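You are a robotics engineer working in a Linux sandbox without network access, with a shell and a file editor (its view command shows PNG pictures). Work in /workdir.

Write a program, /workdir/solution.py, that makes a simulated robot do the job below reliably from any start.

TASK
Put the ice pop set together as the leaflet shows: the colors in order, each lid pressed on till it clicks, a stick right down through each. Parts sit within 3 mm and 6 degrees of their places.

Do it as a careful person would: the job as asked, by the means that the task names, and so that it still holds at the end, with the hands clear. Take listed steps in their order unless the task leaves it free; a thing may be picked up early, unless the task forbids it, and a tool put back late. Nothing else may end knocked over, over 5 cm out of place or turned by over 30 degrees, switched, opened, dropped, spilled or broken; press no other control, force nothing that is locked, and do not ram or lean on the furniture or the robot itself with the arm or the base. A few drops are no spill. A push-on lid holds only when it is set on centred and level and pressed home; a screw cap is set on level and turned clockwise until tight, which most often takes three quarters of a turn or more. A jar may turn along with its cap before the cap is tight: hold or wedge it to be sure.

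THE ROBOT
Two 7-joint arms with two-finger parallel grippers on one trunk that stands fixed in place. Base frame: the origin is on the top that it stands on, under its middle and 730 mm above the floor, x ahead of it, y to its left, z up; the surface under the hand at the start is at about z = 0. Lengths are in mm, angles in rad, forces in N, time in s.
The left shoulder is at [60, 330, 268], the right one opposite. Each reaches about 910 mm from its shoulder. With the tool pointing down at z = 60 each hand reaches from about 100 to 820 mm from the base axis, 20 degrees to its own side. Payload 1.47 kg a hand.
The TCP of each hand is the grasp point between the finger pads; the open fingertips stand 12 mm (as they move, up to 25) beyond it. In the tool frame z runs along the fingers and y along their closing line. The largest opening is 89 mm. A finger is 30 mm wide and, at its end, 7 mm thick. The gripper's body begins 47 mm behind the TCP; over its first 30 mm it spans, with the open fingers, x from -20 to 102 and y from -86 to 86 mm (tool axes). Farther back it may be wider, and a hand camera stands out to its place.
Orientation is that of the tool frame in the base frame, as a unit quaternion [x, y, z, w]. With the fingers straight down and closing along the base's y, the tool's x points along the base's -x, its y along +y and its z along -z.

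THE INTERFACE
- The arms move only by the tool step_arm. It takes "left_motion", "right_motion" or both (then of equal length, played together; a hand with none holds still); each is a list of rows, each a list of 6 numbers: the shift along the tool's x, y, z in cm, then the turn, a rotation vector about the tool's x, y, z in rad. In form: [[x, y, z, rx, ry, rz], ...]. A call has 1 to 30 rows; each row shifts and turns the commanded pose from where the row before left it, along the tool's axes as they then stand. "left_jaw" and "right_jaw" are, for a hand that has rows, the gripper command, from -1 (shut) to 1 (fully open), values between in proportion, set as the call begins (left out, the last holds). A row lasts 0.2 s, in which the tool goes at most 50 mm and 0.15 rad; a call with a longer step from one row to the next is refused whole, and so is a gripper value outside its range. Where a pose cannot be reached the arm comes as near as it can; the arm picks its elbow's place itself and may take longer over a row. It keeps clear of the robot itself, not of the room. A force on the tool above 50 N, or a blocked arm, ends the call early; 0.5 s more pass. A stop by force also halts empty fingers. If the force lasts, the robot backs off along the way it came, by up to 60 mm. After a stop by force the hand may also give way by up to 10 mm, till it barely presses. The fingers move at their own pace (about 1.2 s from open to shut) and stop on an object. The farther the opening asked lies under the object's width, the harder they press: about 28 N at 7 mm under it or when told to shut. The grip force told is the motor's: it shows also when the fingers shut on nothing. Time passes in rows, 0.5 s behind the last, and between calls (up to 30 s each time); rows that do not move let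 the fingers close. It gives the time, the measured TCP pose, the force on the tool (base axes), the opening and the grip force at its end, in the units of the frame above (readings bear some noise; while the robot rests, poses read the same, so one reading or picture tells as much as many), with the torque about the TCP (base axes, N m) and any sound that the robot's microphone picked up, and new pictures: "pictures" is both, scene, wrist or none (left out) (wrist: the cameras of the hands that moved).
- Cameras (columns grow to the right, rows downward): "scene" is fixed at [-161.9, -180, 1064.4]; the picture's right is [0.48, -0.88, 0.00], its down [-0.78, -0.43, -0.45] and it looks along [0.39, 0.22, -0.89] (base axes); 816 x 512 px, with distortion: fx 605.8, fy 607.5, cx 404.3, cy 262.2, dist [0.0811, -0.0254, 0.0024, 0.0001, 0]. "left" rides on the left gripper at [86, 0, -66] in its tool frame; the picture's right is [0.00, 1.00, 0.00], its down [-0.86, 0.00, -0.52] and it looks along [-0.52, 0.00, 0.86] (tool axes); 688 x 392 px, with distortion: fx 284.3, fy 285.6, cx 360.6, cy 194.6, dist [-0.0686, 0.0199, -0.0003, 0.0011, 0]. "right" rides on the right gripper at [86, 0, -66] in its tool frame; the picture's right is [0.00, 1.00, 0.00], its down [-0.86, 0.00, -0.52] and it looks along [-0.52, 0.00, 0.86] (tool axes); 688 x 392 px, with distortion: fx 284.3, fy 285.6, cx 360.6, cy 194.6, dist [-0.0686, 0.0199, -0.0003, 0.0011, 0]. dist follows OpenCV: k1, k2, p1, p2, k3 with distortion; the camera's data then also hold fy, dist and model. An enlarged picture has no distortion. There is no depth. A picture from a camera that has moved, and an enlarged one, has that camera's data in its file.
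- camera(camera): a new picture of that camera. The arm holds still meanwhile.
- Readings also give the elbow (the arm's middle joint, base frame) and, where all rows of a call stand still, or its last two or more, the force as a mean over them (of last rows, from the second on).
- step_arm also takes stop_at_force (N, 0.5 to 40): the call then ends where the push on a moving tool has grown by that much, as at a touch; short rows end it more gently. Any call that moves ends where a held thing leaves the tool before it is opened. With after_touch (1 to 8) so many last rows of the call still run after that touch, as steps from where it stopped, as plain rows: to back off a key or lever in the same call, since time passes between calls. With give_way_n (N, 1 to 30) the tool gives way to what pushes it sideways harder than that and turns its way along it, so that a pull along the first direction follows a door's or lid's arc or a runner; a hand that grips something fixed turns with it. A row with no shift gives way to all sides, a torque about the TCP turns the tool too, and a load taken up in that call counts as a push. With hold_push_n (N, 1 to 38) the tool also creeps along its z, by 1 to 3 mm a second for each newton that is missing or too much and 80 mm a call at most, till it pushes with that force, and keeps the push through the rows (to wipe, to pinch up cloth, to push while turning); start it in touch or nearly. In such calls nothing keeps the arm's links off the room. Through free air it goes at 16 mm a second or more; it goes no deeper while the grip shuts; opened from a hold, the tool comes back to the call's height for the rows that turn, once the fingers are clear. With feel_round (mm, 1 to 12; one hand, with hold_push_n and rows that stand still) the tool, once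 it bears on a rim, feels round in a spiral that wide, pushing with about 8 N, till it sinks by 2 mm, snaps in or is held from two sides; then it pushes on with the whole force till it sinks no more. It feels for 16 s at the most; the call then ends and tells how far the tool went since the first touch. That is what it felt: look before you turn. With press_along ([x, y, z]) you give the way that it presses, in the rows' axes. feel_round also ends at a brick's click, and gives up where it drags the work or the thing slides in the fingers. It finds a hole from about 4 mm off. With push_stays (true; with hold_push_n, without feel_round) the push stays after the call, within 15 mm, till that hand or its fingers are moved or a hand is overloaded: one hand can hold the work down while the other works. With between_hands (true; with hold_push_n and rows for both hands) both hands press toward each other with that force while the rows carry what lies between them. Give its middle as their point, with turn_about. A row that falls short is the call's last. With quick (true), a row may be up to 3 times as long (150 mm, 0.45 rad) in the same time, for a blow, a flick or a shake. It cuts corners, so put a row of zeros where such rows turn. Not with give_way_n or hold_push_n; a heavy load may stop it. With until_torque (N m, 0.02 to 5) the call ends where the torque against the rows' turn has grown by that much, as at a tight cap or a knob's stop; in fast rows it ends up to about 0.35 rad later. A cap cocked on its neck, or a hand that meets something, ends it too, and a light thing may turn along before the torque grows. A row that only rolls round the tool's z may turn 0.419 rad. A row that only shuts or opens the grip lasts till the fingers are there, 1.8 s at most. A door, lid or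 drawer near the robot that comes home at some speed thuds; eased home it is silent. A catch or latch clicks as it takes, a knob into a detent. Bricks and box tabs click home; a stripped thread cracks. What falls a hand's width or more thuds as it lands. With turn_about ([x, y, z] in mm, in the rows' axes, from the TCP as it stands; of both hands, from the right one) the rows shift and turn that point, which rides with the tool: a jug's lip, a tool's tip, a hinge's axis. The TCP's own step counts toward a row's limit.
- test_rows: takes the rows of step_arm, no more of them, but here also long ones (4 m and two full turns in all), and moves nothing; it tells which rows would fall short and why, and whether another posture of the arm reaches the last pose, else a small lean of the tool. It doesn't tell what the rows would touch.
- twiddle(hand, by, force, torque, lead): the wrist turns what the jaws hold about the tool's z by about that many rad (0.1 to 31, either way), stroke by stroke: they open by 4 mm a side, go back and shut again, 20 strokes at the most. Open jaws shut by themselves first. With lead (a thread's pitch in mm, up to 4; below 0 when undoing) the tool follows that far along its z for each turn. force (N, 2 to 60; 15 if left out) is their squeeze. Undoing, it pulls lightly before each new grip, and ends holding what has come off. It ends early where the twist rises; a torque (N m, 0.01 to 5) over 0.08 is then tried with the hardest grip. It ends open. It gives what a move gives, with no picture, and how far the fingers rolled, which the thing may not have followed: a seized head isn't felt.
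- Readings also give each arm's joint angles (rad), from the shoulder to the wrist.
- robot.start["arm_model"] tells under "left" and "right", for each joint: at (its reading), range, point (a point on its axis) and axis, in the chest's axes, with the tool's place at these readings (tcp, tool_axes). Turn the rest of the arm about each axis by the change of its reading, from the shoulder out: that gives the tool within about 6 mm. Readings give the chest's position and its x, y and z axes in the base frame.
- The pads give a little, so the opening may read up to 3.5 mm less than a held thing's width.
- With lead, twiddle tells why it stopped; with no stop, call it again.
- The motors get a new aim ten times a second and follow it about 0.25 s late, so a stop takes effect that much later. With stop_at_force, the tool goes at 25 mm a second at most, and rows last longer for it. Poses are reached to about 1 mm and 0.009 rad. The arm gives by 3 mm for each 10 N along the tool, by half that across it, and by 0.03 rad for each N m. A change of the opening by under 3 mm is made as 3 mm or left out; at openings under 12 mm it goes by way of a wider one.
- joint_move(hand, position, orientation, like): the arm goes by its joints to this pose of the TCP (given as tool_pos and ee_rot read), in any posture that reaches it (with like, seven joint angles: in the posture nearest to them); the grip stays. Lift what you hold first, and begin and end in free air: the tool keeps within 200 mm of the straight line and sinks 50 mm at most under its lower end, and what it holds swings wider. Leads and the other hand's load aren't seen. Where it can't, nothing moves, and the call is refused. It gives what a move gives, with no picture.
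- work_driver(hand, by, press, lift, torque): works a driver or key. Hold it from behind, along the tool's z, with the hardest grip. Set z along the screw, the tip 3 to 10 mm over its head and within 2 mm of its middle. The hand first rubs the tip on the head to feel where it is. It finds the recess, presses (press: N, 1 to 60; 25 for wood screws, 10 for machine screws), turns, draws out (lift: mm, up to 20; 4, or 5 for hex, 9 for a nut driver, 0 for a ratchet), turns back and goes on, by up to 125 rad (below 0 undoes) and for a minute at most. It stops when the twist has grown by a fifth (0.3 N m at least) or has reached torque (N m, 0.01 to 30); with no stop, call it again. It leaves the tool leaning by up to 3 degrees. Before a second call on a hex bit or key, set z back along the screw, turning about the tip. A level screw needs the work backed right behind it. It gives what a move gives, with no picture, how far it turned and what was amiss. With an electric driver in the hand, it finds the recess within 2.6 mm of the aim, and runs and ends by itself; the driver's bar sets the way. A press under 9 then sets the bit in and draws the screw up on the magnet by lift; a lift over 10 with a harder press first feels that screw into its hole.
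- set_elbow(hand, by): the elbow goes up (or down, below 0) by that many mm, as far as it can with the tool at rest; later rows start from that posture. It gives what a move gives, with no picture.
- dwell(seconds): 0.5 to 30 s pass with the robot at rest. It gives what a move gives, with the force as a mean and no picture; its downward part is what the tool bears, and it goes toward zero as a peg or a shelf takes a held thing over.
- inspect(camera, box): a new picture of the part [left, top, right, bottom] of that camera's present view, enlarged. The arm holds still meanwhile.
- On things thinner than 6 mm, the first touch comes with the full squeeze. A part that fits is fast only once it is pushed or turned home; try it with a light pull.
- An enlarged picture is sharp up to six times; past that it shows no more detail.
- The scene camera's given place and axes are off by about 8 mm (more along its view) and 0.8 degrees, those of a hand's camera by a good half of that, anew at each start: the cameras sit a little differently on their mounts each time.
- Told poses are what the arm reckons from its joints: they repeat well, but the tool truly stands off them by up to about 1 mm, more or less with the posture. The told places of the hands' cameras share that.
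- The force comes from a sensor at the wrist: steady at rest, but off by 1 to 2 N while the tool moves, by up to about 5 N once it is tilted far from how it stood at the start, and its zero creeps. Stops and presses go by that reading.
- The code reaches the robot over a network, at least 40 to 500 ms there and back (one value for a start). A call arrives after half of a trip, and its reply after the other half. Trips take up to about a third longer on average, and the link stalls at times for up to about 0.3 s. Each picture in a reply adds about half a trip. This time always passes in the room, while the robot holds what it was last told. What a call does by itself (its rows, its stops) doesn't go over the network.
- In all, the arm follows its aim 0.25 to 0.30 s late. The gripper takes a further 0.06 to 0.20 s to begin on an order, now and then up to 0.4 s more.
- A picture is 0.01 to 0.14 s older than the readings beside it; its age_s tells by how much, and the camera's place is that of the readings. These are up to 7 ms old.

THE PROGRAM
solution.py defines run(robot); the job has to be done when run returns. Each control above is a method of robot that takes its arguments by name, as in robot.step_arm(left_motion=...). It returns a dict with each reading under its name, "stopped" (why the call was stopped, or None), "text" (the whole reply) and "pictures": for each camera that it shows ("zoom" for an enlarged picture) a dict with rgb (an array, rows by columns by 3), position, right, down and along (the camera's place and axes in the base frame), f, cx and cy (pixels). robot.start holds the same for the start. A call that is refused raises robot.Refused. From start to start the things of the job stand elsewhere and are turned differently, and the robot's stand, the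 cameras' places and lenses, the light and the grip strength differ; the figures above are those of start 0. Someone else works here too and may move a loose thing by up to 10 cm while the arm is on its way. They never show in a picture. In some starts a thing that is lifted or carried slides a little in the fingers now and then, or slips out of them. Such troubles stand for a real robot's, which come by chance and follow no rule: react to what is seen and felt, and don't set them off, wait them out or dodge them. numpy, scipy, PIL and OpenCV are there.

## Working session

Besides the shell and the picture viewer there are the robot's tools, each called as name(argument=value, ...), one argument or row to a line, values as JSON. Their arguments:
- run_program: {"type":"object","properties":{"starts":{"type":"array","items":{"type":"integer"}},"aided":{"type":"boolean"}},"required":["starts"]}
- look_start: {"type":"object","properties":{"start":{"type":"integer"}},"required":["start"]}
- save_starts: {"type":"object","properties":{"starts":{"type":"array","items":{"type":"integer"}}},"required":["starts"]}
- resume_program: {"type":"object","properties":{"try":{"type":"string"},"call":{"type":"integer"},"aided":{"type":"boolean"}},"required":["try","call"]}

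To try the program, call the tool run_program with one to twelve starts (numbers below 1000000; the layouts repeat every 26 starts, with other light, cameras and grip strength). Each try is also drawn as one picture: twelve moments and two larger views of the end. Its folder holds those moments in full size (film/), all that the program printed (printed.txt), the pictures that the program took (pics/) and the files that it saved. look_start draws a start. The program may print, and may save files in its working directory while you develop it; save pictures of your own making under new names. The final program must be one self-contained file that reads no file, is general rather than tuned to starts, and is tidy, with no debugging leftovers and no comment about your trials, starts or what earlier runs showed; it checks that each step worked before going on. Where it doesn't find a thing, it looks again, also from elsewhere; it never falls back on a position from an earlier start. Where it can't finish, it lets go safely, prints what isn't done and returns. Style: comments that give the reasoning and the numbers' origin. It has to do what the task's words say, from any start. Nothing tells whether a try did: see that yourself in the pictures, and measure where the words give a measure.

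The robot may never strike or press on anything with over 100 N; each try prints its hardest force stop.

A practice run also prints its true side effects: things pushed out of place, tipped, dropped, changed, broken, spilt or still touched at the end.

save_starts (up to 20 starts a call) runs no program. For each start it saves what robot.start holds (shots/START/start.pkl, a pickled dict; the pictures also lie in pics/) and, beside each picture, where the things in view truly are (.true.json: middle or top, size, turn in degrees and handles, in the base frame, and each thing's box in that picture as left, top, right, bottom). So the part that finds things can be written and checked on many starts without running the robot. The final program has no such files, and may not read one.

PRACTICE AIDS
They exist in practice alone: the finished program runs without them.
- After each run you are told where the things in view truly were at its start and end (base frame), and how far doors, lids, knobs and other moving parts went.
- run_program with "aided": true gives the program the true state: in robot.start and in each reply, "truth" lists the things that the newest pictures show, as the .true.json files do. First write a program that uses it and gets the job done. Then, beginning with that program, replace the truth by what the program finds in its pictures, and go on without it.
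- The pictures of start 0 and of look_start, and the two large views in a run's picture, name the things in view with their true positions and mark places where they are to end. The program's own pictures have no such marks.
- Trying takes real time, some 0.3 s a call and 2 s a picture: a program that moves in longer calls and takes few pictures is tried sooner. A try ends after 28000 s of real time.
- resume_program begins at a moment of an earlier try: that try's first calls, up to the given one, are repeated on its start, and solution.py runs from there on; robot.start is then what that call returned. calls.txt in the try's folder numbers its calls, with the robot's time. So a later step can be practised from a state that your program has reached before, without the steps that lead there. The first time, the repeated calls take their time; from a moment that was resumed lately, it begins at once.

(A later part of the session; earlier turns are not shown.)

```bash
cd /workdir && cat src/f_robot.py
```

```text
# ---------------------------------------------------------------------------------------------
# The robot in its room: moving and taking pictures
# ---------------------------------------------------------------------------------------------

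WIDEST = 88.8           # the opening at a jaw command of 1
LOOKING_GAP = 10.0      # nearly shut fingers hide the least of the picture


class Arm:
    """One arm, as the latest readings tell it."""

    def __init__(self, hand, start, readings):
        self.hand, self.readings = hand, readings
        self.kinematics = Kinematics(start, hand)
        self.mount = np.eye(4)      # the camera's true pose in its told one
        self.view = None            # its latest wide picture
        self.load = None
        self.parked = False

    @property
    def pose(self):
        pose = frame(self.readings[self.hand + "_tool_pos"])
        pose[:3, :3] = Rotation.from_quat(self.readings[self.hand + "_ee_rot"]).as_matrix()
        return pose

    @property
    def joints(self):
        return np.array(self.readings[self.hand + "_joint angles"], float)

    @property
    def gap(self):
        return self.readings[self.hand + "_finger_gap"]

    @property
    def force(self):
        return np.array(self.readings[self.hand + "_contact_force"], float)


def rows_through(poses, stride, swing=0.1):
    """step_arm's rows along straight lines through the poses, at most stride mm and swing rad a row."""
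    rows = []
    for here, there in zip(poses, poses[1:]):
        change = inverse(here) @ there
        turn = Rotation.from_matrix(change[:3, :3]).as_rotvec()
        count = int(np.ceil(max(distance(here, there) / stride, np.linalg.norm(turn) / swing, 1e-6)))
        for k in range(count):
            shift = Rotation.from_rotvec(turn * k / count).inv().apply(change[:3, 3]) / count
            rows.append([*(shift / 10).tolist(), *(turn / count).tolist()])
    return rows


class Workplace:
    """The robot, and what it knows of the things around it."""

    def __init__(self, robot):
        self.robot = robot
        self.readings = dict(robot.start)
        self.arms = [Arm(hand, robot.start, self.readings) for hand in HANDS]
        self.fixed = MAST + [arm.kinematics.column for arm in self.arms]
        self.things = []
        self.sides = []             # of the table
        self.floor = 0.0            # the hands keep above this level
        self.at_rest = True

    def call(self, control, **arguments):
        self.readings.update(getattr(self.robot, control)(**arguments))
        self.at_rest = control == "dwell"
        for arm in self.arms:
            part = arm.load
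            if part:
                part.pose = arm.pose @ part.grip
                if arm.gap < 1.5 or "left the tool" in (self.readings["stopped"] or ""):
                    arm.load = None
                    raise Dropped(part, "slipped out of the hand")

    @property
    def walls(self):
        """A wall rises from the table's far edge, and the robot may stand at an angle to it. So
        each edge that faces within 70 degrees of straight ahead is taken for a wall."""
        return [(normal, place) for normal, place, _ in self.sides if normal[0] > 0.34]

    def other(self, arm):
        return self.arms[arm is self.arms[0]]

    def known(self, *but):
        return [thing for thing in self.things if thing.pose is not None and thing not in but]

    def links(self, arm):
        """What this arm's camera may see of the robot."""
        other = self.other(arm)
        return MAST + arm.kinematics.links(arm.joints)[:-3] + other.kinematics.links(other.joints)

    def room(self, arm, gap, but=(), load=(), floor=None):
        """The room for a plan; the other arm will make way, all but its column."""
        fixed = MAST + [self.other(arm).kinematics.keep_out]
        return Room(arm.kinematics, self.known(arm.load, *but) + fixed, self.walls, gap, load,
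                    self.floor if floor is None else floor)

    def reach(self, arm, poses):
        """Joint angles for the poses, and which are reached. A hand swings about 450 mm wide of
        its shoulder, so it cannot get past a wall that is closer than that."""
        kin = arm.kinematics
        joints, reached = kin.solve(poses)
        for normal, place in self.walls:
            if place - kin.shoulder @ normal < 450:
                facing = np.arctan2(normal[1], normal[0]) * np.sign(kin.axes[0, 2])
                reached &= (joints[:, 0] > facing) == (arm.joints[0] + arm.joints[2] > facing)
        return joints, reached

    # Moving ------------------------------------------------------------------------------------

    def glide(self, arm, *poses, stride=35.0, gap=None, pause=0, **options):
        """Short straight moves. They count from the measured pose, so they also take up what the
        arm lags behind its aim."""
        rows = rows_through([arm.pose, *poses], stride) + [[0.0] * 6] * pause
        if gap is not None:
            options[arm.hand + "_jaw"] = float(np.clip(2 * gap / WIDEST - 1, -1, 1))
        arm.parked = False
        for first in range(0, len(rows), 30):
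            self.call("step_arm", **{arm.hand + "_motion": rows[first:first + 30]}, **options)
            if self.readings["stopped"]:
                break
        self.at_rest = pause > 1
        return not self.readings["stopped"]

    def can_glide(self, arm, *poses):
        rows = rows_through([arm.pose, *poses], np.inf, np.inf)
        reply = self.robot.test_rows(**{arm.hand + "_motion": rows[:30]})
        note("test_rows", reply["text"][:150])
        return len(rows) <= 30 and "short: row" not in reply["text"]

    def set_jaws(self, arm, gap):
        parked = arm.parked
        self.glide(arm, gap=gap, pause=1)
        arm.parked = parked

    def travel(self, arm, pose):
        """A long move, by the joints, round everything that is known."""
        kin, other = arm.kinematics, self.other(arm)
        (goal,), (reached,) = kin.solve(pose)
        load = load_balls(arm.load.shape, arm.load.grip) if arm.load else ()
        obstacles = self.known(arm.load) + MAST + other.kinematics.links(other.joints, True)
        room = Room(kin, obstacles, self.walls, arm.gap, load, self.floor)
        arm.parked = False
        margin = TRAVEL_MARGIN
        for attempt in range(5 * reached):
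            way = room.way(arm.joints, goal, margin, attempt) or room.way(arm.joints, goal, margin / 2, attempt)
            if not way:
                break
            # joint_move keeps near the straight line, so wide swings go in pieces.
            stops = [like for a, b in zip([arm.joints] + way, way)
                     for like in np.linspace(a, b, 2 + int(abs(b - a)[:6].max() / 1.1))[1:]]
            if all(self.turn_joints(arm, *stop) for stop in zip([*kin.forward(stops)[0][:-1], pose], stops)):
                return
        raise Blocked(f"the {arm.hand} arm finds no way to {np.round(pose[:3, 3])}")

    def turn_joints(self, arm, pose, like):
        """Tells whether it got there. Close to the robot itself joint_move refuses; rows may
        still take the same way."""
        try:
            self.call("joint_move", hand=arm.hand, position=pose[:3, 3].tolist(), like=like.tolist(),
                      orientation=Rotation.from_matrix(pose[:3, :3]).as_quat().tolist())
        except self.robot.Refused:
            postures = np.linspace(arm.joints, like, 3 + int(abs(like - arm.joints).max() / 0.15))
            poses = [*arm.kinematics.forward(postures[1:-1])[0], pose]
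            if not self.can_glide(arm, *poses):
                return False
            self.glide(arm, *poses, stride=25.0, pause=2)
        if self.readings["stopped"]:
            raise Blocked(f"the {arm.hand} arm was stopped: {self.readings['stopped']}")
        return distance(arm.pose, pose) < 10 and abs(arm.joints - like).max() < 0.7

    def park(self, arm, postures=None):
        """Swings the arm away from the work, and clear of these postures of the other arm."""
        kin, other = arm.kinematics, self.other(arm)
        postures = [other.joints] if postures is None else postures

        def spare(things):
            return Room(other.kinematics, things, [], WIDEST / 2).clearance(postures, True).min()

        if arm.parked and spare(kin.links(arm.joints, True)) > spare([kin.keep_out]) - 5:
            return
        side = np.sign(kin.shoulder[1])
        poses, joints = self.stations(arm, [
            tool_down(carry(frame(kin.shoulder * (1, 1, 0), side * bearing), (radius, 0, z)), side * bearing + 180)
            for bearing in range(-140, 161, 20)
            for radius, z in ((220, 540), (300, 400), (370, 400), (440, 400), (320, 560))])
        if len(poses):
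            places = poses[:, :3, 3]
            # Far from the work and the other arm, but not stretched out over the table's edge.
            costs = (-np.minimum(np.linalg.norm(places[:, :2] - (300, -150 * side), axis=1), 750) / 30
                     + np.linalg.norm(places[:, :2] - kin.shoulder[:2], axis=1) / 50
                     + abs(joints - arm.joints)[:, :4].sum(1)
                     - [spare(kin.links(each, True)) for each in joints])
            for k in costs.argsort()[:3]:
                try:
                    self.travel(arm, poses[k])
                except Blocked:
                    continue
                arm.parked = True
                return
        raise Blocked(f"there is no place to park the {arm.hand} arm")

    def go(self, arm, pose, postures=None):
        """Travels there once the other arm has made way for that, or for these postures."""
        self.park(self.other(arm), arm.kinematics.solve(pose)[0] if postures is None else postures)
        self.travel(arm, pose)

    # Looking -----------------------------------------------------------------------------------

    def settle(self):
        """A picture is older than its camera's told place, so the arm has to be still."""
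        if not self.at_rest:
            self.call("dwell", seconds=0.5)

    def look(self, arm):
        self.settle()
        picture = self.robot.camera(camera=arm.hand)["pictures"][arm.hand]
        arm.view = View(picture, arm.mount, arm.gap, robot=self.links(arm), arm=arm)
        return arm.view

    def zoom(self, arm, points, margin):
        """An enlarged picture of these points and margin mm around them; None if out of view."""
        self.settle()
        wide = arm.view.from_tool(arm.pose)
        wide.remount(arm.mount)
        pixels = wide.project(points)
        border = margin * wide.scale_at(points.mean(0)) + 5
        size = np.array([wide.width, wide.height])
        low, high = np.clip([pixels.min(0) - border, pixels.max(0) + border], 0, size - 1)
        if (high - low < 12).any():
            return None
        # The enlarged picture has the wide one's shape; more than six times shows nothing new.
        half = size * np.clip(((high - low) / size).max(), 1 / 6, 1) / 2
        middle = np.clip((low + high) / 2, half, size - half)
        window = [int(v) for v in (*np.ceil(middle - half), *np.floor(middle + half))]
        picture = self.robot.inspect(camera=arm.hand, box=window)["pictures"]["zoom"]
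        return View(picture, arm.mount, arm.gap, arm.view.gray, self.links(arm), arm)

    def stations(self, arm, poses):
        """Those of the poses that the empty hand can go to with room to spare, and their joints."""
        joints, reached = self.reach(arm, poses)
        if reached.any():
            reached[reached] = self.room(arm, arm.gap).clearance(joints[reached]) > TRAVEL_MARGIN
        return np.array(poses)[reached], joints[reached]
```

```bash
cd /workdir && cat src/h_planning.py src/i_handling.py
```

```text
# ---------------------------------------------------------------------------------------------
# Planning: which hand takes a part, and how
# ---------------------------------------------------------------------------------------------

CRUISE = 100.0          # fingertips and loads travel this high, above the loose parts (82 at most)
SPARE = 16.0            # the jaws come down this much wider than the part


class Grip:
    """A way to hold a part that rests so: where it is that wide, at that point of its axis.
    The fingers' lowest corner comes depth mm below the point. A tilted hand reaches nearer or
    farther, but has less of its pads on the part."""

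    def __init__(self, width, point, depth, yaw, tilt, rest, cost):
        self.width, self.tilt, self.cost = width, tilt, cost + abs(tilt) / 2
        self.pinch = np.array([0, 0, point], float)
        sin, cos = np.sin(np.radians(tilt)), np.cos(np.radians(tilt))
        # The point lies on the pads, as far from their ends as from their lower sides.
        inset = depth / (cos + abs(sin))
        self.tool = (inverse(rest) @ tool_down(carry(rest, self.pinch), yaw, tilt)
                     @ frame((np.sign(sin) * (15 - inset), 0, inset - fingertip_reach(width))))

    def fits(self, gap):
        """The opening reads up to 3.5 mm under a held thing's width."""
        return max(self.width - 4.5, 2) < gap < self.width + 2


def grips(width, point, depth, yaw=0, tilts=(0, 15, -15, 30, -30), rest=UPRIGHT, cost=0.0):
    return [Grip(width, point, depth, yaw, tilt, rest, cost) for tilt in tilts]


GRIPS = {STAND: grips(12, 54, 12, yaw=90) + grips(56, 57, 12, cost=6),
         PLATE: grips(56, 5, 3.5, tilts=[0]),
         MOLD: grips(37, 74, 6.5),                  # by the neck, which stays above the plate
         LID: grips(16, 18.5, 6),                   # by the chimney; the tips press on the deck
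         STICK: grips(6, STICK_LENGTH - 15, 10)}
# A fallen part is taken with the hand tilted one way, and set upright with it tilted the other.
FALLEN_GRIPS = {STAND: grips(56, 50, 5.5, tilts=(30, 45, 60), rest=FALLEN[STAND]),
                MOLD: grips(43, 64, 14, tilts=(22, 37, 52), rest=FALLEN[MOLD]),
                STICK: grips(6, 105, 2.2, tilts=(15, 30, 45), rest=FALLEN[STICK])}


class Seat:
    """Where a part goes: at offset from the middle of its supports, depth mm after it enters.
    A seat without supports is a spot on the table."""

    def __init__(self, supports, offset, depth):
        self.supports, self.offset, self.depth = supports, offset, depth

    @property
    def pose(self):
        if len(self.supports) == 2:
            first, second = (support.pose[:3, 3] for support in self.supports)
            x, y, _ = second - first
            return frame((first + second) / 2, np.degrees(np.arctan2(y, x))) @ self.offset
        return self.supports[0].pose @ self.offset if self.supports else self.offset

    @property
    def rise(self):
        """From seated to the height at which the part arrives."""
        return max(CRUISE - self.pose[2, 3], self.depth + 35)


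class Plan:
    """Which hand takes the part with which grip, and how the tool stands at both ends."""

    def __init__(self, cost, arm, grip, pick, place, seat):
        self.cost, self.arm, self.grip = cost, arm, grip
        self.pick, self.place, self.seat = pick, place, seat


class Planner(Survey):
    """Plans how a part gets to its seat."""

    def __init__(self, robot):
        super().__init__(robot)
        self.failed = []            # (arm, tool pose) that did not work

    def approach(self, arm, grip, part, pose, rise, but=()):
        """The cost and tool pose of the best way to come straight down on a part that lies so,
        of those that its symmetry allows."""
        tools = np.array([pose @ frame(yaw=turn) @ grip.tool
                          for turn in np.arange(0, 360, part.shape.period or 15)])
        tools = [tool for tool in tools if tool[2, 2] < -0.2 and abs(tool[2, 1]) < 0.15
                 and not any(who is arm and distance(tool, bad) < 25 and angle_between(tool, bad) < 20
                             for who, bad in self.failed)]
        if not tools:
            return np.inf, None
        joints, reached = self.reach(arm, [shifted(tool, height * UP) for tool in tools
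                                           for height in (0, 15, rise / 2, rise)])
        joints, reached = joints.reshape(-1, 4, 7), reached.reshape(-1, 4).all(1)
        reached &= abs(np.diff(joints, axis=1)).max((1, 2)) < 0.8
        if not reached.any():
            return np.inf, None
        tools, joints, kin = np.array(tools)[reached], joints[reached], arm.kinematics
        room = self.room(arm, grip.width + SPARE, [part, *but], floor=0.0)
        clear = room.clearance(joints.reshape(-1, 7), True).reshape(-1, 4)
        slack = np.minimum(joints - kin.low, kin.high - joints).min((1, 2))
        costs = (np.where(clear.min(1) > 2, np.maximum(20 - clear, 0).sum(1) / 2, np.inf)
                 + 40 * np.maximum(0.3 - slack, 0) + 20 * np.maximum(1.1 - joints[..., 3].min(1), 0)
                 + abs(joints[:, 0, 6] - arm.joints[6]) / 4)
        return costs.min(), tools[costs.argmin()]

    def ways_to(self, part, pose):
        """(cost, arm, grip, tool pose) of each way to take the part from that pose."""
        table = GRIPS if lean_of(pose) < 45 else FALLEN_GRIPS
        ways = [(*self.approach(arm, grip, part, pose, CRUISE), arm, grip)
                for arm, grip in itertools.product(self.arms, table[part.shape])]
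        return sorted(((cost + grip.cost, arm, grip, tool) for cost, tool, arm, grip in ways
                       if np.isfinite(cost)), key=lambda way: way[0])

    def approach_seat(self, arm, grip, part, seat):
        pressed = part.shape is LID and bool(seat.supports)
        if pressed and grip.tilt:       # only level fingertips press a lid on evenly
            return np.inf, None
        return self.approach(arm, grip, part, seat.pose, seat.rise, seat.supports * pressed)

    def plan(self, part, ways, seat):
        """The best plan to take the part to the seat in one of these ways; None if there is none."""
        best = None
        for first, arm, grip, pick in ways:
            if not (best and best.cost < first):
                second, place = self.approach_seat(arm, grip, part, seat)
                if first + second < (best.cost if best else np.inf):
                    best = Plan(first + second, arm, grip, pick, place, seat)
        return best

    def free_spots(self, part):
        """Seats on the table with room round them, those nearest to the part and tray first."""
        spots = np.array(list(itertools.product(range(-100, 640, 30), range(-660, 661, 30), [0.0])))
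        room = Solids(self.known(part) + self.fixed).distance(spots + 15 * UP, 300) - part.shape.high[:2].max()
        for normal, place, _ in self.sides:
            room = np.minimum(room, place - spots @ normal - part.shape.radius - 30)
        detour = sum(np.linalg.norm(spots - thing.pose[:3, 3], axis=1) for thing in (part, self.tray))
        chosen = []
        for k in np.argsort(detour / 8 - np.minimum(room, 70)):
            if room[k] > 30 and all(np.linalg.norm(spots[k] - spot) > 60 for spot in chosen):
                chosen.append(spots[k])
        return [Seat([], frame(spot, yaw), 0) for spot in chosen[:25]
                for yaw in np.arange(0, part.shape.period or 1, 45)]

    def route(self, part, seat):
        """The next move toward the seat. Where no one grip serves both ends, that is a move to a
        free spot from which another grip, or the other hand, goes on."""
        ways = self.ways_to(part, part.pose)
        best = self.plan(part, ways, seat)
        lowest = best.cost if best else np.inf
        for count, stop in enumerate(self.free_spots(part) if ways and part.shape is not STICK else ()):
            if lowest < 40 + 4 * count:
                break
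            first = self.plan(part, ways, stop)
            second = first and self.plan(part, self.ways_to(part, stop.pose), seat)
            if second and first.cost + second.cost + 30 < lowest:
                best, lowest = first, first.cost + second.cost + 30
        if not best:
            raise Blocked(f"no hand can take the {part.name} to its place")
        return best


# ---------------------------------------------------------------------------------------------
# Handling: measuring a part and its seat, picking it up and setting it in
# ---------------------------------------------------------------------------------------------

GOOD_FIT = 0.4          # share of a part's edge found in the picture; wrong places stay under 0.3
TOUCH = 5.0             # N; the force sensor errs by up to 3 N while the tool moves
SIDEWAYS_GIVE = 0.15    # mm/N, the arm's give across the tool


def landmarks(thing, near):
    """Points on the thing's edges; on a large thing only those close to that point."""
    loops = [loop for _, loop in thing.shape.marks] + [thing.shape.corners]
    points = carry(thing.pose, np.vstack(loops))
    if thing.shape.radius > 100:
        points = points[np.linalg.norm((points - near)[:, :2], axis=1) < 70]
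    return points[::1 + len(points) // 60]


def lowest_point(tool, gap):
    return carry(tool, finger_shape(gap).corners)[:, 2].min()


class Handler(Planner):
    """Moves one part at a time."""

    # Measuring ---------------------------------------------------------------------------------

    def visible(self, arm, pose, thing, points):
        """The share of these points of the thing that the camera sees with the tool at that pose."""
        view = arm.view.with_gap(arm.gap).from_tool(pose)
        others = self.known(thing, arm.load) + self.fixed
        held = [arm.load.at(pose @ arm.load.grip)] if arm.load else []
        seen = view.sees(points, Solids(others + held), 6)
        # A stick has no outline against another.
        alike = Solids([other for other in self.sticks if other in others and thing.shape is STICK])
        return (seen & ~alike.hide(points, 2 * points - view.eye, margin=5)).mean()

    def observe(self, arm, pose, thing, points):
        """Measures a resting thing from that pose, or from as near it as shows these points. The
        tool keeps its direction, so that the arm errs there much as it does at the pose."""
        heading = frame(yaw=yaw_of(pose))[:3, :3]
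        shifts = np.array(list(itertools.product((-50, 0, 35, 70, 110), (0, -70, 70), (0, 50, 110))), float)
        poses = np.array([shifted(pose, heading @ shift) for shift in shifts])
        joints, reached = self.reach(arm, poses)
        load = load_balls(arm.load.shape, arm.load.grip) if arm.load else ()
        clear = self.room(arm, arm.gap, load=load).clearance(joints)
        merits = np.full(len(poses), -np.inf)
        for k in np.flatnonzero(reached & (clear > 4)):
            merits[k] = (min(self.visible(arm, poses[k], thing, points), 0.85)
                         - np.linalg.norm(shifts[k]) / 700 - max(14 - clear[k], 0) / 40)
        trouble = Blocked(f"the {arm.hand} hand cannot get a view of the {thing.name}")
        for _ in range(3):
            best = merits.argmax()
            if not np.isfinite(merits[best]):
                break
            note("vantage", thing.name, shifts[best], merits[best], clear[best])
            merits[np.linalg.norm(shifts - shifts[best], axis=1) < 60] = -np.inf
            try:
                self.go(arm, poses[best])
            except Blocked:
                continue
            if self.measure_resting(arm, thing, points):
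                return
            trouble = Missing(thing)
        raise trouble

    def measure(self, arm, thing, points, spreads, about):
        """Fits the thing to an enlarged picture of these points; None if it is not there. One
        picture leaves some motions open, so a wider spread counts only if it fits clearly better."""
        view = self.zoom(arm, points, 12)
        others = Solids(self.known(thing) + self.links(arm))
        best, needed = None, GOOD_FIT
        for spread in spreads if view else ():
            if needed < 1:
                keep_case(view, thing, self.known(thing), spread, about)
                pose, share = fit([view], thing, others, spread, about)
                note("measure", thing.name, "share", share, "pose", pose, "change", inverse(about) @ pose @ inverse(thing.pose) @ about)
                keep(view, thing.at(pose), self.known(thing))
                if share > needed:
                    best, needed = pose, share + 0.18
        return best

    def measure_resting(self, arm, thing, points):
        """Measures a thing that rests on the table or in the rack, so that its height is known.
        Tells whether it is there."""
        standing = lean_of(thing.pose) < 45
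        turn = 1.0 if thing.shape.radius > 100 else 2.5 * (bool(thing.shape.period) or not standing)
        lean = 1.5 * (thing.shape is STICK and standing)        # sticks stand loosely in their holes
        about = frame(points[points[:, 2] > np.median(points[:, 2]) - 1].mean(0), yaw_of(thing.pose))
        pose = self.measure(arm, thing, points, [(4, 4, 0.3, lean, lean, turn)], about)
        # The plate's holes repeat, so a close look cannot tell how far it has been moved.
        if pose is None or (thing is self.plate and distance(pose, thing.pose) > 8):
            return False
        thing.pose = shifted(pose, (thing.pose[2, 3] - pose[2, 3]) * UP)
        return True

    def measure_load(self, arm, grip):
        """Finds how the part lies in the hand. The pads centre it and square it up between them,
        but it can slide and swing along them."""
        self.check_load(arm, grip)
        part = arm.load
        about = arm.pose
        about[:3, 3] = carry(part.pose, grip.pinch)
        turn = 0.7 * bool(part.shape.period)
        swing = {PLATE: 0.6, STICK: 1.5}.get(part.shape, 1.0)
        pose = self.measure(arm, part, carry(part.pose, part.shape.corners),
                            [(0.8, 0.5, 0.5, 0.4, swing, turn), (3, 0.5, 3, 0.4, 5 * swing, turn)], about)
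        if pose is None:
            raise Trouble(f"the {part.name} does not lie in the hand as it should")
        part.pose, part.grip = pose, inverse(arm.pose) @ pose

    def check_load(self, arm, grip):
        if not grip.fits(arm.gap):
            raise Trouble(f"the {arm.hand} hand has no proper hold of the {arm.load.name}")

    # Moving near things ------------------------------------------------------------------------

    def align(self, arm, pose):
        """Goes to the pose, and takes up what the arm falls short of it."""
        if not self.glide(arm, pose, stride=20.0, pause=2):
            raise Blocked(f"the {arm.hand} arm was stopped: {self.readings['stopped']}")
        if distance(arm.pose, pose) > 3 or angle_between(arm.pose, pose) > 2:
            raise Blocked(f"the {arm.hand} hand did not get to {np.round(pose[:3, 3])}")
        if np.linalg.norm(arm.pose[:2, 3] - pose[:2, 3]) > 0.7:
            self.glide(arm, pose, pause=2)

    def lower(self, arm, pose):
        """Straight down to the pose, or until it touches something; tells by how much it is short
        of the pose. A true touch stops the hand twice at the same height."""
        height = np.inf
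        while height - arm.pose[2, 3] > 1:
            height = arm.pose[2, 3]
            if self.glide(arm, pose, stride=5.0, stop_at_force=TOUCH):
                break
        return arm.pose[2, 3] - pose[2, 3]

    def raise_hand(self, arm, by):
        self.glide(arm, shifted(arm.pose, by * UP), stride=15.0, pause=2)

    def press(self, arm, force):
        """Presses straight down until a click or that force, and eases off; tells whether it
        clicked. The arm gives sideways under a load, which would drag the rack along, so the push
        grows in small steps, each of which takes that back."""
        def step(down):
            aim = shifted(line, (arm.pose[2, 3] - down - line[2, 3]) * UP)
            self.glide(arm, shifted(aim, SIDEWAYS_GIVE * (arm.force - zero) * (1, 1, 0)), pause=2)
            return (arm.force - zero)[2]

        line, zero = arm.pose, arm.force * (1, 1, 0)
        push, clicked = 0.0, False
        for _ in range(30):
            if clicked or push > force:
                break
            push = step(1.5)
            clicked = any(sound in self.readings["text"] for sound in ("snap", "click"))
        for _ in range(20):
            if push < 3:
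                break
            push = step(-2.0)
        return clicked

    # Moving a part -----------------------------------------------------------------------------

    def pick(self, part, plan):
        arm, grip = plan.arm, plan.grip
        hold = inverse(part.pose) @ plan.pick
        tips = lowest_point(plan.pick, grip.width)
        over = carry(part.pose, part.shape.corners)[:, 2].max() + 6 - tips
        hover = max(over + 30, CRUISE + 10 - tips)
        self.set_jaws(arm, grip.width + SPARE)
        self.observe(arm, shifted(plan.pick, hover * UP), part, landmarks(part, part.middle))
        target = part.pose @ hold
        self.travel(arm, shifted(target, hover * UP))
        if not self.can_glide(arm, target, shifted(target, CRUISE * UP)):
            raise Blocked(f"the {arm.hand} hand cannot get down to the {part.name}")
        self.align(arm, shifted(target, over * UP))
        # The last look comes from just above it: it may have been moved meanwhile.
        points = landmarks(part, part.middle)
        if self.visible(arm, arm.pose, part, points) > 0.4:
            if not self.measure_resting(arm, part, points):
                raise Missing(part)
            target = part.pose @ hold
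            if distance(arm.pose, shifted(target, over * UP)) > 2:
                self.align(arm, shifted(target, over * UP))
        if self.lower(arm, target) > 2:
            raise Blocked(f"the fingers met something on their way down to the {part.name}")
        self.glide(arm, gap=0, pause=2)
        if not grip.fits(arm.gap):
            self.glide(arm, gap=grip.width + SPARE, pause=2)
            raise Blocked(f"the fingers did not shut on the {part.name} as they should")
        arm.load, part.grip, part.former = part, inverse(arm.pose) @ part.pose, part.pose
        # Shutting has pushed it to the middle between the pads.
        part.grip[1, 3] -= carry(part.grip, grip.pinch)[1]
        self.raise_hand(arm, CRUISE)
        part.base = None
        self.measure_load(arm, grip)

    def seated_tool(self, arm, seat):
        """The tool's pose with its load in the seat, turned as little as its symmetry allows."""
        part = arm.load
        turn = yaw_of(inverse(seat.pose) @ part.pose)
        if part.shape.period:
            turn -= wrapped(turn, part.shape.period)
        return seat.pose @ frame(yaw=turn) @ inverse(part.grip)

    def insert(self, part, plan):
        """Measures the supports with the hand that brings the part, and sets the part in."""
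        arm, seat = plan.arm, plan.seat
        for support in seat.supports:
            self.observe(arm, shifted(plan.place, seat.rise * UP), support, landmarks(support, seat.pose[:3, 3]))
        if not seat.supports:
            self.go(arm, shifted(plan.place, seat.rise * UP))
        target = self.seated_tool(arm, seat)
        self.travel(arm, shifted(target, seat.rise * UP))
        if not self.can_glide(arm, target):
            raise Blocked(f"the {arm.hand} hand cannot take the {part.name} down")
        self.align(arm, shifted(target, (seat.depth + 18) * UP))
        self.measure_load(arm, plan.grip)
        target = self.seated_tool(arm, seat)
        self.align(arm, shifted(target, (seat.depth + 5) * UP))
        short = self.lower(arm, shifted(target, -8 * UP)) - 8
        note("touch", part.name, "off", arm.pose[:3, 3] - target[:3, 3])
        self.check_load(arm, plan.grip)
        if abs(short) > 4:      # on a rim or a peg it stops at least 7 mm short
            raise Misfit(f"the {part.name} does not go into its place")
        if part.shape is LID and seat.supports and not self.press(arm, 35):
            raise Misfit(f"the {part.name} did not click")

    def place(self, part, plan):
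        arm, seat = plan.arm, plan.seat
        for tries_left in (2, 1, 0):
            try:
                self.insert(part, plan)
                break
            except (Misfit, Missing) as trouble:
                note("TROUBLE in place", trouble)
                if not (tries_left and arm.load):
                    raise
                self.raise_load(arm, seat.pose[2, 3] + seat.rise)
                if isinstance(trouble, Missing):
                    self.find_again(trouble.thing)
                    plan.place = self.approach_seat(arm, plan.grip, part, seat)[1]
                    if plan.place is None:
                        raise Blocked(f"the {arm.hand} hand no longer reaches the place of the {part.name}")
        self.let_go(arm, plan.grip.width + 10)
        part.pose = frame((*part.pose[:2, 3], seat.pose[2, 3]), yaw_of(part.pose))
        points = landmarks(part, part.middle)
        if not (self.visible(arm, arm.pose, part, points) > 0.4 and self.measure_resting(arm, part, points)):
            self.observe(arm, arm.pose, part, points)
        note("placed", part.name, "off seat", inverse(seat.pose) @ part.pose, "in tray", inverse(self.tray.pose) @ part.pose)
        if seat.supports and distance(part.pose, seat.pose) < 5:
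            part.seated, part.base = True, self.tray

    def raise_load(self, arm, level):
        """Straight up, until the load's lowest point is at that level."""
        self.raise_hand(arm, max(level - carry(arm.load.pose, arm.load.shape.corners)[:, 2].min(), 0))

    def let_go(self, arm, gap):
        """Opens the jaws, and goes straight up until the fingers are clear of what they held."""
        top = carry(arm.load.pose, arm.load.shape.corners)[:, 2].max() if arm.load else 0
        arm.load = None
        self.glide(arm, gap=gap, pause=2)
        self.raise_hand(arm, max(max(top + 35, CRUISE + 10) - lowest_point(arm.pose, gap), 0))

    def put_aside(self, arm, grip):
        """Sets the load down on a free spot, by feel, however it lies in the hand."""
        part = arm.load
        self.raise_load(arm, RACK_TOP)
        for spot in self.free_spots(part):
            _, tool = self.approach_seat(arm, grip, part, spot)
            if tool is not None:
                try:
                    self.go(arm, shifted(tool, CRUISE * UP))
                except Blocked:
                    continue
                self.lower(arm, shifted(tool, (2 - lowest_point(tool, arm.gap)) * UP))
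                self.let_go(arm, arm.gap + 20)
                part.pose = spot.pose
                return
        raise Trouble(f"there is no place to set the {part.name} down")
```

```bash
cd /workdir && cat src/k_job.py src/z_dev.py src/g_survey.py tmp/main_full.py tmp/off.py tmp/res.sh
```

```text
# ---------------------------------------------------------------------------------------------
# The job
# ---------------------------------------------------------------------------------------------

LID_ON_MOLD = 71.0      # the height of a clicked lid's edge on its mold
MOLD_FLOOR = 4.0
MOVES = 8               # the most that one part is given, with hand-overs and mishaps


class Assembly(Handler):
    """Works through the leaflet."""

    def move(self, part, seat):
        """One move of the part toward its seat. After a mishap the hand is emptied and the things
        are found again, so that the next move starts from what is truly there."""
        try:
            plan = self.route(part, seat)
        except Blocked:
            if not self.failed:
                raise
            self.failed.clear()
            return
        note("PLAN", part.name, plan.arm.hand, "tilt", plan.grip.tilt, "width", plan.grip.width, "cost", plan.cost, "relay" * (not plan.seat.supports), plan.pick, plan.place)
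        arm, tool = plan.arm, plan.pick
        try:
            self.pick(part, plan)
            tool = plan.place
            self.place(part, plan)
        except Trouble as trouble:
            note("TROUBLE", trouble)
            if not isinstance(trouble, Missing) and tool is not None:
                self.failed.append((arm, tool))
            try:
                if arm.load:
                    self.put_aside(arm, plan.grip)
            except Dropped as slip:
                trouble = slip
            self.let_go(arm, arm.gap + 10 * isinstance(trouble, Dropped))
            if isinstance(trouble, Dropped) and np.linalg.norm((part.pose - part.former)[:2, 3]) < 15:
                part.pose = part.former     # it may be back in its place; the next look tells
            elif isinstance(trouble, Missing):
                self.find_again(trouble.thing)
        checkpoint(self, part.name)

    def steps(self):
        """(part, seat) in the leaflet's order."""
        for stand, x in zip(self.stands, (-SOCKET_X, SOCKET_X)):
            yield stand, Seat([self.tray], frame((x, 0, TRAY_FLOOR)), SOCKET_TOP - TRAY_FLOOR)
        yield self.plate, Seat(self.stands, frame(STAND_TOP * UP), PEG_TOP - STAND_TOP)
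        if self.plate.pose[:3, 0] @ self.tray.pose[:3, 0] < 0:
            self.plate.pose = self.plate.pose @ frame(yaw=180)
        for k, mold in enumerate(self.molds):
            yield mold, Seat([self.plate], frame((PITCH * (k - 2), 0, PLATE_TOP - COLLAR_UNDERSIDE)),
                             COLLAR_UNDERSIDE)
        for lid, mold in zip(self.lids, self.molds):
            yield lid, Seat([mold], frame(LID_ON_MOLD * UP), MOLD_TOP - LID_ON_MOLD)
        for stick, lid in zip(self.sticks, self.lids):
            yield stick, Seat([lid], frame((MOLD_FLOOR - LID_ON_MOLD) * UP), LID_TOP + LID_ON_MOLD - MOLD_FLOOR)

    def assemble(self):
        self.floor = CRUISE - 15
        self.stands.sort(key=lambda stand: carry(inverse(self.tray.pose), stand.middle)[0])
        moves = {part: 0 for part in self.things}
        while step := next((step for step in self.steps() if not step[0].seated), None):
            moves[step[0]] += 1
            if moves[step[0]] > MOVES:
                raise Trouble(f"the {step[0].name} would not go into its place")
            self.move(*step)
        self.measure_set()
        for arm in self.arms:
            self.park(arm)

    def measure_set(self):
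        """Measures the parts and the tray in the same pictures, so that the arm's errors cancel."""
        for arm in sorted(self.arms, key=lambda arm: arm.parked):
            self.set_jaws(arm, LOOKING_GAP)
            if views := self.circle(arm, self.tray):
                out = []
                for thing in [self.tray, self.plate, *self.lids]:
                    pose, share = fit(views, thing, Solids(self.known(thing)), (3, 3, 0, 0, 0, bool(thing.shape.period)))
                    thing.pose = pose
                    l = (inverse(self.tray.pose) @ pose)[:3, 3]
                    out.append('%s(%.1f %.1f s%.2f)' % (thing.name[:3], l[0] - 50 * round(l[0] / 50), l[1], share))
                note("SEEN", arm.hand, len(views), *out)
                return


# DEV
import pickle, time, builtins
LOG=open('log.txt','w')
def log(*a): builtins.print(*a,file=LOG,flush=True)
def note(*args):
    out=[]
    for a in args:
        if isinstance(a,np.ndarray) and a.shape==(4,4):
            out.append(str(np.round(np.r_[a[:3,3],Rotation.from_matrix(a[:3,:3]).as_euler('ZYX',degrees=True)],1).tolist()))
        elif isinstance(a,(np.ndarray,tuple)): out.append(str(np.round(np.array(a,float),2).tolist()))
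        elif isinstance(a,(float,np.floating)): out.append('%.2f'%a)
        else: out.append(str(a))
    log(*out)
class Spy:
    def __init__(s,robot):
        s.r=robot; s.start=robot.start; s.Refused=robot.Refused; s.n=0
    def __getattr__(s,name):
        def f(**k):
            try: r=getattr(s.r,name)(**k)
            except s.r.Refused as e:
                s.n+=1; log('   #%d REFUSED'%s.n,name,{a:np.round(b,2).tolist() if isinstance(b,list) else b for a,b in k.items() if 'motion' not in a},e); raise
            s.n+=1
            if name=='test_rows': return r
            extra=[l[:120] for l in r['text'].split('\n') if l and not l.startswith('stopped') and not l.startswith(('left_','right_','chest','time_s','truth')) and 'joints allow' not in l]
            h=k.get('hand') or k.get('camera') or ('left' if 'left_motion' in k else 'right')
            if name in('step_arm','joint_move'):
                log('   #%d t=%.1f %s %s'%(s.n,r['time_s'],name[:5],h[0]),r[h+'_tool_pos'],'F',r[h+'_contact_force'],'gap',r[h+'_finger_gap'],'q',np.round(r[h+'_joint angles'],2).tolist(),{a:b for a,b in k.items() if a not in('hand','position','orientation','like') and 'motion' not in a} or '',(r['stopped'] or '')[:75],extra or '')
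            elif name in('camera','inspect'): log('   #%d'%s.n,name,h,k.get('box',''))
            return r
        return f
import os
KEPT=[0]
def keep(view,thing,others):
    KEPT[0]+=1; os.makedirs('fits',exist_ok=True)
    im=np.clip(view.rgb*view.gray,0,255).astype(np.uint8)[:,:,::-1].copy(); raw=im.copy()
    e=Edges(view,thing,Solids(others+view.robot))
    if len(e.points):
        e.match(thing.pose,3); m=e.misses(thing.pose); p=view.project(carry(thing.pose,e.points))
        for q,w,mm in zip(p,e.weight,m):
            cv2.circle(im,tuple(np.rint(q*16).astype(int)),14,(0,255,0) if w>.5 and abs(mm)<0.8+0.2*view.scale_at(thing.middle) else ((0,255,255) if w>.5 else (255,0,255)),-1,cv2.LINE_AA,4)
    cv2.putText(im,'%d %s'%(KEPT[0],thing.name),(5,20),0,.7,(255,255,255),2)
    cv2.imwrite('fits/%03d.jpg'%KEPT[0],im); log('      fit picture',KEPT[0])
def keep_case(view,thing,others,spread,about):
    os.makedirs('cases',exist_ok=True)
    pickle.dump(dict(n=KEPT[0]+1,f=view.focal[0],told=view.told,mount=view.arm.mount,gap=view.arm.gap,gray=view.gray,thing=(thing.name,thing.pose),others=[(t.name,t.pose) for t in others],spread=spread,about=about,held=thing is view.arm.load),open('cases/%03d.pkl'%(KEPT[0]+1),'wb'))
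def state_of(w):
    return dict(things=[(t.name,t.pose,t.seated) for t in w.things],more=[(t.base and w.things.index(t.base),t.former) for t in w.things],stands=[w.things.index(s) for s in w.stands],mounts=[a.mount for a in w.arms],sides=w.sides,start=w.dev_start,n=w.robot.n,readings={k:v for k,v in w.readings.items() if k!='pictures'})
def checkpoint(w,name):
    pickle.dump(state_of(w),open('cp_%03d.pkl'%w.robot.n,'wb')); log('CHECKPOINT',w.robot.n,name,'t',w.readings['time_s'],'cpu %.0f'%time.process_time())
def restore(cls,robot,path):
    S=pickle.load(open(path,'rb')); spy=Spy(robot); spy.start=dict(S['start']); spy.start.update(robot.start); spy.start.update(S['readings']); spy.n=S['n']
    w=cls(spy); w.dev_start=S['start']; w.sides=S['sides']
    for t,(n,p,s) in zip(w.things,S['things']): t.pose,t.seated=p,s
    for t in w.things:
        if t.seated: t.base=w.tray
    for t,(b,f) in zip(w.things,S.get('more',[])): t.base,t.former=b and w.things[b],f
    w.floor=85
    w.stands=[w.things[k] for k in S['stands']]
    for a,m in zip(w.arms,S['mounts']): a.mount=m
    for a in w.arms: w.look(a)
    return w
def truth_in_tray(robot):
    T=[]
    for c in ('scene','left','right'):
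        r=robot.camera(camera=c)['truth']; T+=r if isinstance(r,list) else r['things']
    T={(t['name'],tuple(t['centre'])):t for t in T}
    tray=[t for t in T.values() if t['name']=='drip tray'][0]; F=inverse(frame(tray['centre'],tray['yaw']))
    out=[]
    for (n,c),t in sorted(T.items()):
        p=carry(F,c); pitch=138 if 'stand' in n else 50
        if abs(p[1])<20 and n!='drip tray' and 'stick' not in n: out.append('%s(%.1f %.1f)'%(n[:3]+n[-3],p[0]-pitch*round(p[0]/pitch),p[1]))
    log('TRUTH tray',tray['centre'],tray['yaw'],*out)


# ---------------------------------------------------------------------------------------------
# Finding the set
# ---------------------------------------------------------------------------------------------

HEADROOM = 330.0        # a hand this high clears the leaflet, the tallest thing on the table
RACK_TOP = 160.0        # of the sticks in the finished set


class Survey(Workplace):
    """Knows the parts of the set and finds them on the table."""

    def __init__(self, robot):
        super().__init__(robot)
        self.board = Thing("leaflet", BOARD, "white")
        self.tray = Thing("tray", TRAY, "teal")
        self.block = Thing("stick block", BLOCK, "brown")
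        self.plate = Thing("rack plate", PLATE, "white")
        self.stands = [Thing("stand", STAND, "white") for _ in range(2)]
        self.molds = [Thing(colour + " mold", MOLD, colour) for colour in COLOURS]
        self.lids = [Thing(colour + " lid", LID, colour) for colour in COLOURS]
        self.sticks = [Thing("stick", STICK, "wood") for _ in COLOURS]
        for k, stick in enumerate(self.sticks):
            stick.base, stick.offset = self.block, frame((STICK_PITCH * (k - 2), 0, BLOCK_HOLE_FLOOR))
        # Large things come first: once found, they no longer confuse the search for the others.
        self.things = [self.board, self.tray, self.block, *self.sticks, self.plate, *self.molds,
                       *self.lids, *self.stands]
        self.cells = np.array(list(itertools.product(range(-240, 900, 60), range(-780, 781, 60), [20])), float)

    def find_everything(self):
        views = []
        for arm in self.arms:
            arm.view = View(self.robot.start["pictures"][arm.hand], arm.mount, arm.gap, robot=self.links(arm), arm=arm)
            views.append(arm.view)
        for arm in self.arms:
            self.glide(arm, shifted(arm.pose, max(HEADROOM + 30 - arm.pose[2, 3], 0) * UP), gap=LOOKING_GAP,
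                       pause=5)
            views.append(self.look(arm))
        self.sides = find_table(views)
        self.floor = HEADROOM - 50      # until the leaflet is found, it might be anywhere
        interest = np.ones(len(self.cells))
        for arm in self.arms:
            views += self.look_further(interest, [arm], 4)
            self.sides = find_table(views) or self.sides
        views = views[2:]
        self.identify(views, self.things)
        self.search(views, interest, [self.board, self.tray, self.plate])
        self.floor = STICK_LENGTH + 10
        for arm in self.arms[::-1]:
            self.calibrate(arm)
        # The same pictures show more once the cameras' true places are known.
        for view in views:
            view.remount(view.arm.mount)
        for thing in self.things:
            thing.pose = None
        self.search(views, interest, self.things)
        self.floor = 0.0

    def look_further(self, interest, arms, count=1):
        """Takes those pictures from above that show the most of the table's cells of interest,
        and lowers the interest in what they show."""
        shoulders = np.array([arm.kinematics.shoulder for arm in self.arms])
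        wanted = np.linalg.norm(self.cells[:, None, :2] - shoulders[:, :2], axis=2).min(1) < 780
        wanted &= self.on_table(self.cells)
        fixed = Solids(self.fixed + [self.board] * (self.board.pose is not None))
        options, shows = [], []
        for arm in arms:
            foot = arm.kinematics.shoulder * (1, 1, 0)
            bearings = np.sign(foot[1]) * np.arange(-120, 91, 15)
            poses = [tool_down(carry(frame(foot, bearing), (radius, 0, HEADROOM + 45)), bearing + turn, 31)
                     for bearing in bearings for radius in (260, 400, 540) for turn in (90, 180, 270)]
            for pose, joints in zip(*self.stations(arm, poses)):
                if pose[1, 3] * np.sign(foot[1]) > -120:      # the far side is the other arm's
                    view = arm.view.from_tool(pose)
                    shown = unit(self.cells - view.eye)[:, 2] ** 4 * wanted
                    shown[shown < 0.1] = 0
                    shown[shown > 0] *= view.sees(self.cells[shown > 0], fixed, 50)
                    options.append((arm, pose, joints))
                    shows.append(shown)
        chosen = []
        while options and len(chosen) < count:
            chosen.append((np.array(shows) @ interest).argmax())
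            interest *= 1 - 0.8 * shows[chosen[-1]]
            shows[chosen[-1]] = 0 * interest
        views = []
        for arm, pose, _ in sorted((options[k] for k in chosen),
                                   key=lambda option: abs(option[2][0] - 2.5)):
            try:
                self.go(arm, pose)
            except Blocked:
                continue
            if arm.gap > LOOKING_GAP + 5:
                self.set_jaws(arm, LOOKING_GAP)
            views.append(self.look(arm))
        return views

    def search(self, views, interest, things):
        """Looks for those of the things that have no pose, in more pictures if need be."""
        for attempt in range(7):
            self.identify(views, [thing for thing in things if thing.pose is None])
            missing = [thing.name for thing in things if thing.pose is None]
            if not missing:
                return
            if attempt < 6:
                views += self.look_further(interest, [arm for arm in self.arms if not arm.load], 2)
        raise Trouble("not found: " + ", ".join(missing))

    def find_again(self, thing):
        """Looks for a thing that has been moved or dropped, first near where it was. One that
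        stood in the tray or the block may have gone along with that."""
        interest = 0.02 + np.exp(-(np.linalg.norm(self.cells - thing.middle * (1, 1, 0), axis=1) / 130) ** 2)
        floor, self.floor = self.floor, RACK_TOP + 10
        try:
            views = self.look_further(interest, [arm for arm in self.arms if not arm.load], 3)
            for sought in filter(None, (thing.base, thing)):
                group = [sought] + [rider for rider in self.things if rider.base is sought]
                before = [member.pose for member in group]
                for member, pose in zip(group, before):
                    member.pose, member.former, member.offset = None, pose, inverse(before[0]) @ pose
                try:
                    self.search(views, interest, [sought])
                finally:
                    moved = sought.pose is not None and (sought is thing or distance(sought.pose, before[0]) > 6)
                    for member, pose in zip(group, before) if not moved else ():
                        member.pose = pose
                if moved:
                    sought.base, sought.seated = None, False
                    return
        finally:
            self.floor = floor

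    def on_table(self, points):
        inside = np.linalg.norm(points[..., :2], axis=-1) < 1000
        for normal, place, seen in self.sides:
            inside &= points @ normal < place + (0 if seen else 300)
        return inside

    def identify(self, views, things):
        """Gives those of the things a pose that the views show well enough."""
        for thing in things:
            if thing.pose is not None:
                continue
            rests = [frame(pitch=BOARD_LEAN) if thing is self.board else UPRIGHT] * (thing.shape is not STICK)
            if thing.former is not None and thing.shape in FALLEN:
                rests.append(FALLEN[thing.shape])
            search = Search(views, thing, self.known(thing))
            found = [pair for rest in rests for pair in search.best(rest, self.on_table)]
            score, pose = max(found, key=lambda pair: pair[0], default=(0, None))
            if score > 0.38:
                turn = 3 * (bool(thing.shape.period) or lean_of(pose) > 45)
                thing.pose, share = fit(views, thing.at(pose), Solids(self.known(thing)), (4, 4, 0, 0, 0, turn),
                                        frame(thing.at(pose).middle, yaw_of(pose)))
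                note("identify", thing.name, round(score, 2), round(float(share), 2), thing.pose)
            else:
                note("not identified", thing.name, round(score, 2), pose)
            if thing in (self.tray, self.block) and thing.pose is not None:
                if thing.former is not None and thing.pose[:3, 0] @ thing.former[:3, 0] < 0:
                    thing.pose = thing.pose @ frame(yaw=180)
                for rider in self.things:
                    if rider.base is thing:
                        rider.pose = thing.pose @ rider.offset

    def circle(self, arm, thing):
        """Enlarged pictures of the plate or the tray, with what stands in it, from up to four
        unlike sides; none if the hand cannot get to three."""
        group = [thing] + [rider for rider in self.things if rider.base is thing]
        corners = np.vstack([carry(member.pose, member.shape.corners) for member in group])
        poses = []
        for yaw, tilt, reach in itertools.product(range(0, 360, 20), (0, 25), (200, 260, 340)):
            camera = tool_down((0, 0, 0), yaw, tilt) @ TOOL_TO_CAMERA
            # The fingers are below the picture's middle, so the part goes above it.
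            poses.append(tool_down(corners.mean(0) - carry(camera, (0, -0.2 * reach, reach)), yaw, tilt))
        poses, joints = self.stations(arm, poses)
        others = Solids(self.known(*group) + self.fixed)
        points = carry(thing.pose, [(x, y, thing.shape.high[2]) for x in range(-140, 141, 35) for y in (-20, 20)])
        merit = np.array([arm.view.from_tool(pose).sees(points, others, 8).mean() for pose in poses])
        merit = (merit > 0.6) * (merit - poses[:, 2, 3] / 1000)
        turns = Rotation.from_matrix(poses[:, :3, :3]) if len(poses) else []
        chosen, unlike = [], np.ones(len(poses))
        while len(chosen) < 4 and (merit * unlike > 0.1).any():
            chosen.append((merit * unlike).argmax())
            unlike = np.minimum(unlike, (turns * turns[int(chosen[-1])].inv()).magnitude() / np.pi)
        views = []
        for k in sorted(chosen, key=lambda k: joints[k, 6]) if len(chosen) > 2 else ():
            try:
                self.go(arm, poses[k])
            except Blocked:
                continue
            views.append(self.zoom(arm, corners, 15))
        return views if len(views) > 2 else []

    def calibrate(self, arm):
        """Finds where the camera truly sits, from pictures of one part from unlike sides. The
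        plate's long crisp edges serve best; the tray does where the plate is hard to get at."""
        for thing in (self.plate, self.tray, self.plate, self.tray):
            if views := self.circle(arm, thing):
                pose, share, mount = fit(views, thing, Solids(self.known(thing) + self.fixed),
                                         (10, 10, 0.7, 0.1, 0.1, 2), mount=arm.mount)
                note("calibrate", arm.hand, thing.name, len(views), round(float(share), 2), pose, mount)
                if share > 0.6:
                    arm.mount, thing.pose = mount, pose
                    return
        raise Trouble(f"the {arm.hand} camera could not be calibrated")
def run(robot):
    import traceback
    w=Assembly(Spy(robot)); w.dev_start={k:v for k,v in robot.start.items() if k!='pictures'}
    keepv=[]; look=w.look
    def look2(arm):
        v=look(arm); keepv.append((w.robot.n,arm.hand,dict((k,x) for k,x in w.readings.items() if k not in('pictures',)))); return v
    w.look=look2
    try:
        try: w.find_everything()
        finally: pickle.dump(dict(keep=keepv,start=w.dev_start,sides=w.sides,things=[(th.name,th.pose) for th in w.things],mounts=[a.mount for a in w.arms]),open('survey.pkl','wb'))
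        checkpoint(w,'survey')
        w.assemble()
    except Exception:
        log(traceback.format_exc()); print(traceback.format_exc()[-300:])
# offline workplace from a checkpoint
exec(open('/workdir/tmp/dev.py').read())
def offline(path,cls=None):
    S=pickle.load(open(path,'rb'))
    class R:
        class Refused(Exception): pass
        start=dict(S['start'])
    R.start.update(S['readings'])
    w=(cls or Assembly)(R); w.sides=S['sides']
    for t,(n,p,s) in zip(w.things,S['things']): t.pose,t.seated=p,s
    for t,(b,f) in zip(w.things,S.get('more',[])): t.base,t.former=b and w.things[b],f
    w.stands=[w.things[k] for k in S['stands']]; w.floor=85
    d=os.path.dirname(path)
    for a,m in zip(w.arms,S['mounts']):
        a.mount=m; a.view=View(loadpic(sorted(glob.glob(d+'/pics/*_%s.png'%a.hand))[-1]),m,10)
    return w
def P(p): return np.round(np.r_[p[:3,3],Rotation.from_matrix(p[:3,:3]).as_euler('ZYX',degrees=True)]).astype(int).tolist()
#!/bin/bash
# res.sh CP : build a main that resumes from this checkpoint
cat > /workdir/tmp/main_r.py <<EOT
def run(robot):
    import traceback
    w=restore(Assembly,robot,'$(ls /workdir/runs/$1*/cp_$2.pkl)')
    try: w.assemble()
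    except Exception:
        log(traceback.format_exc()); print(traceback.format_exc()[-300:])
EOT
/workdir/build.sh tmp/main_r.py
```

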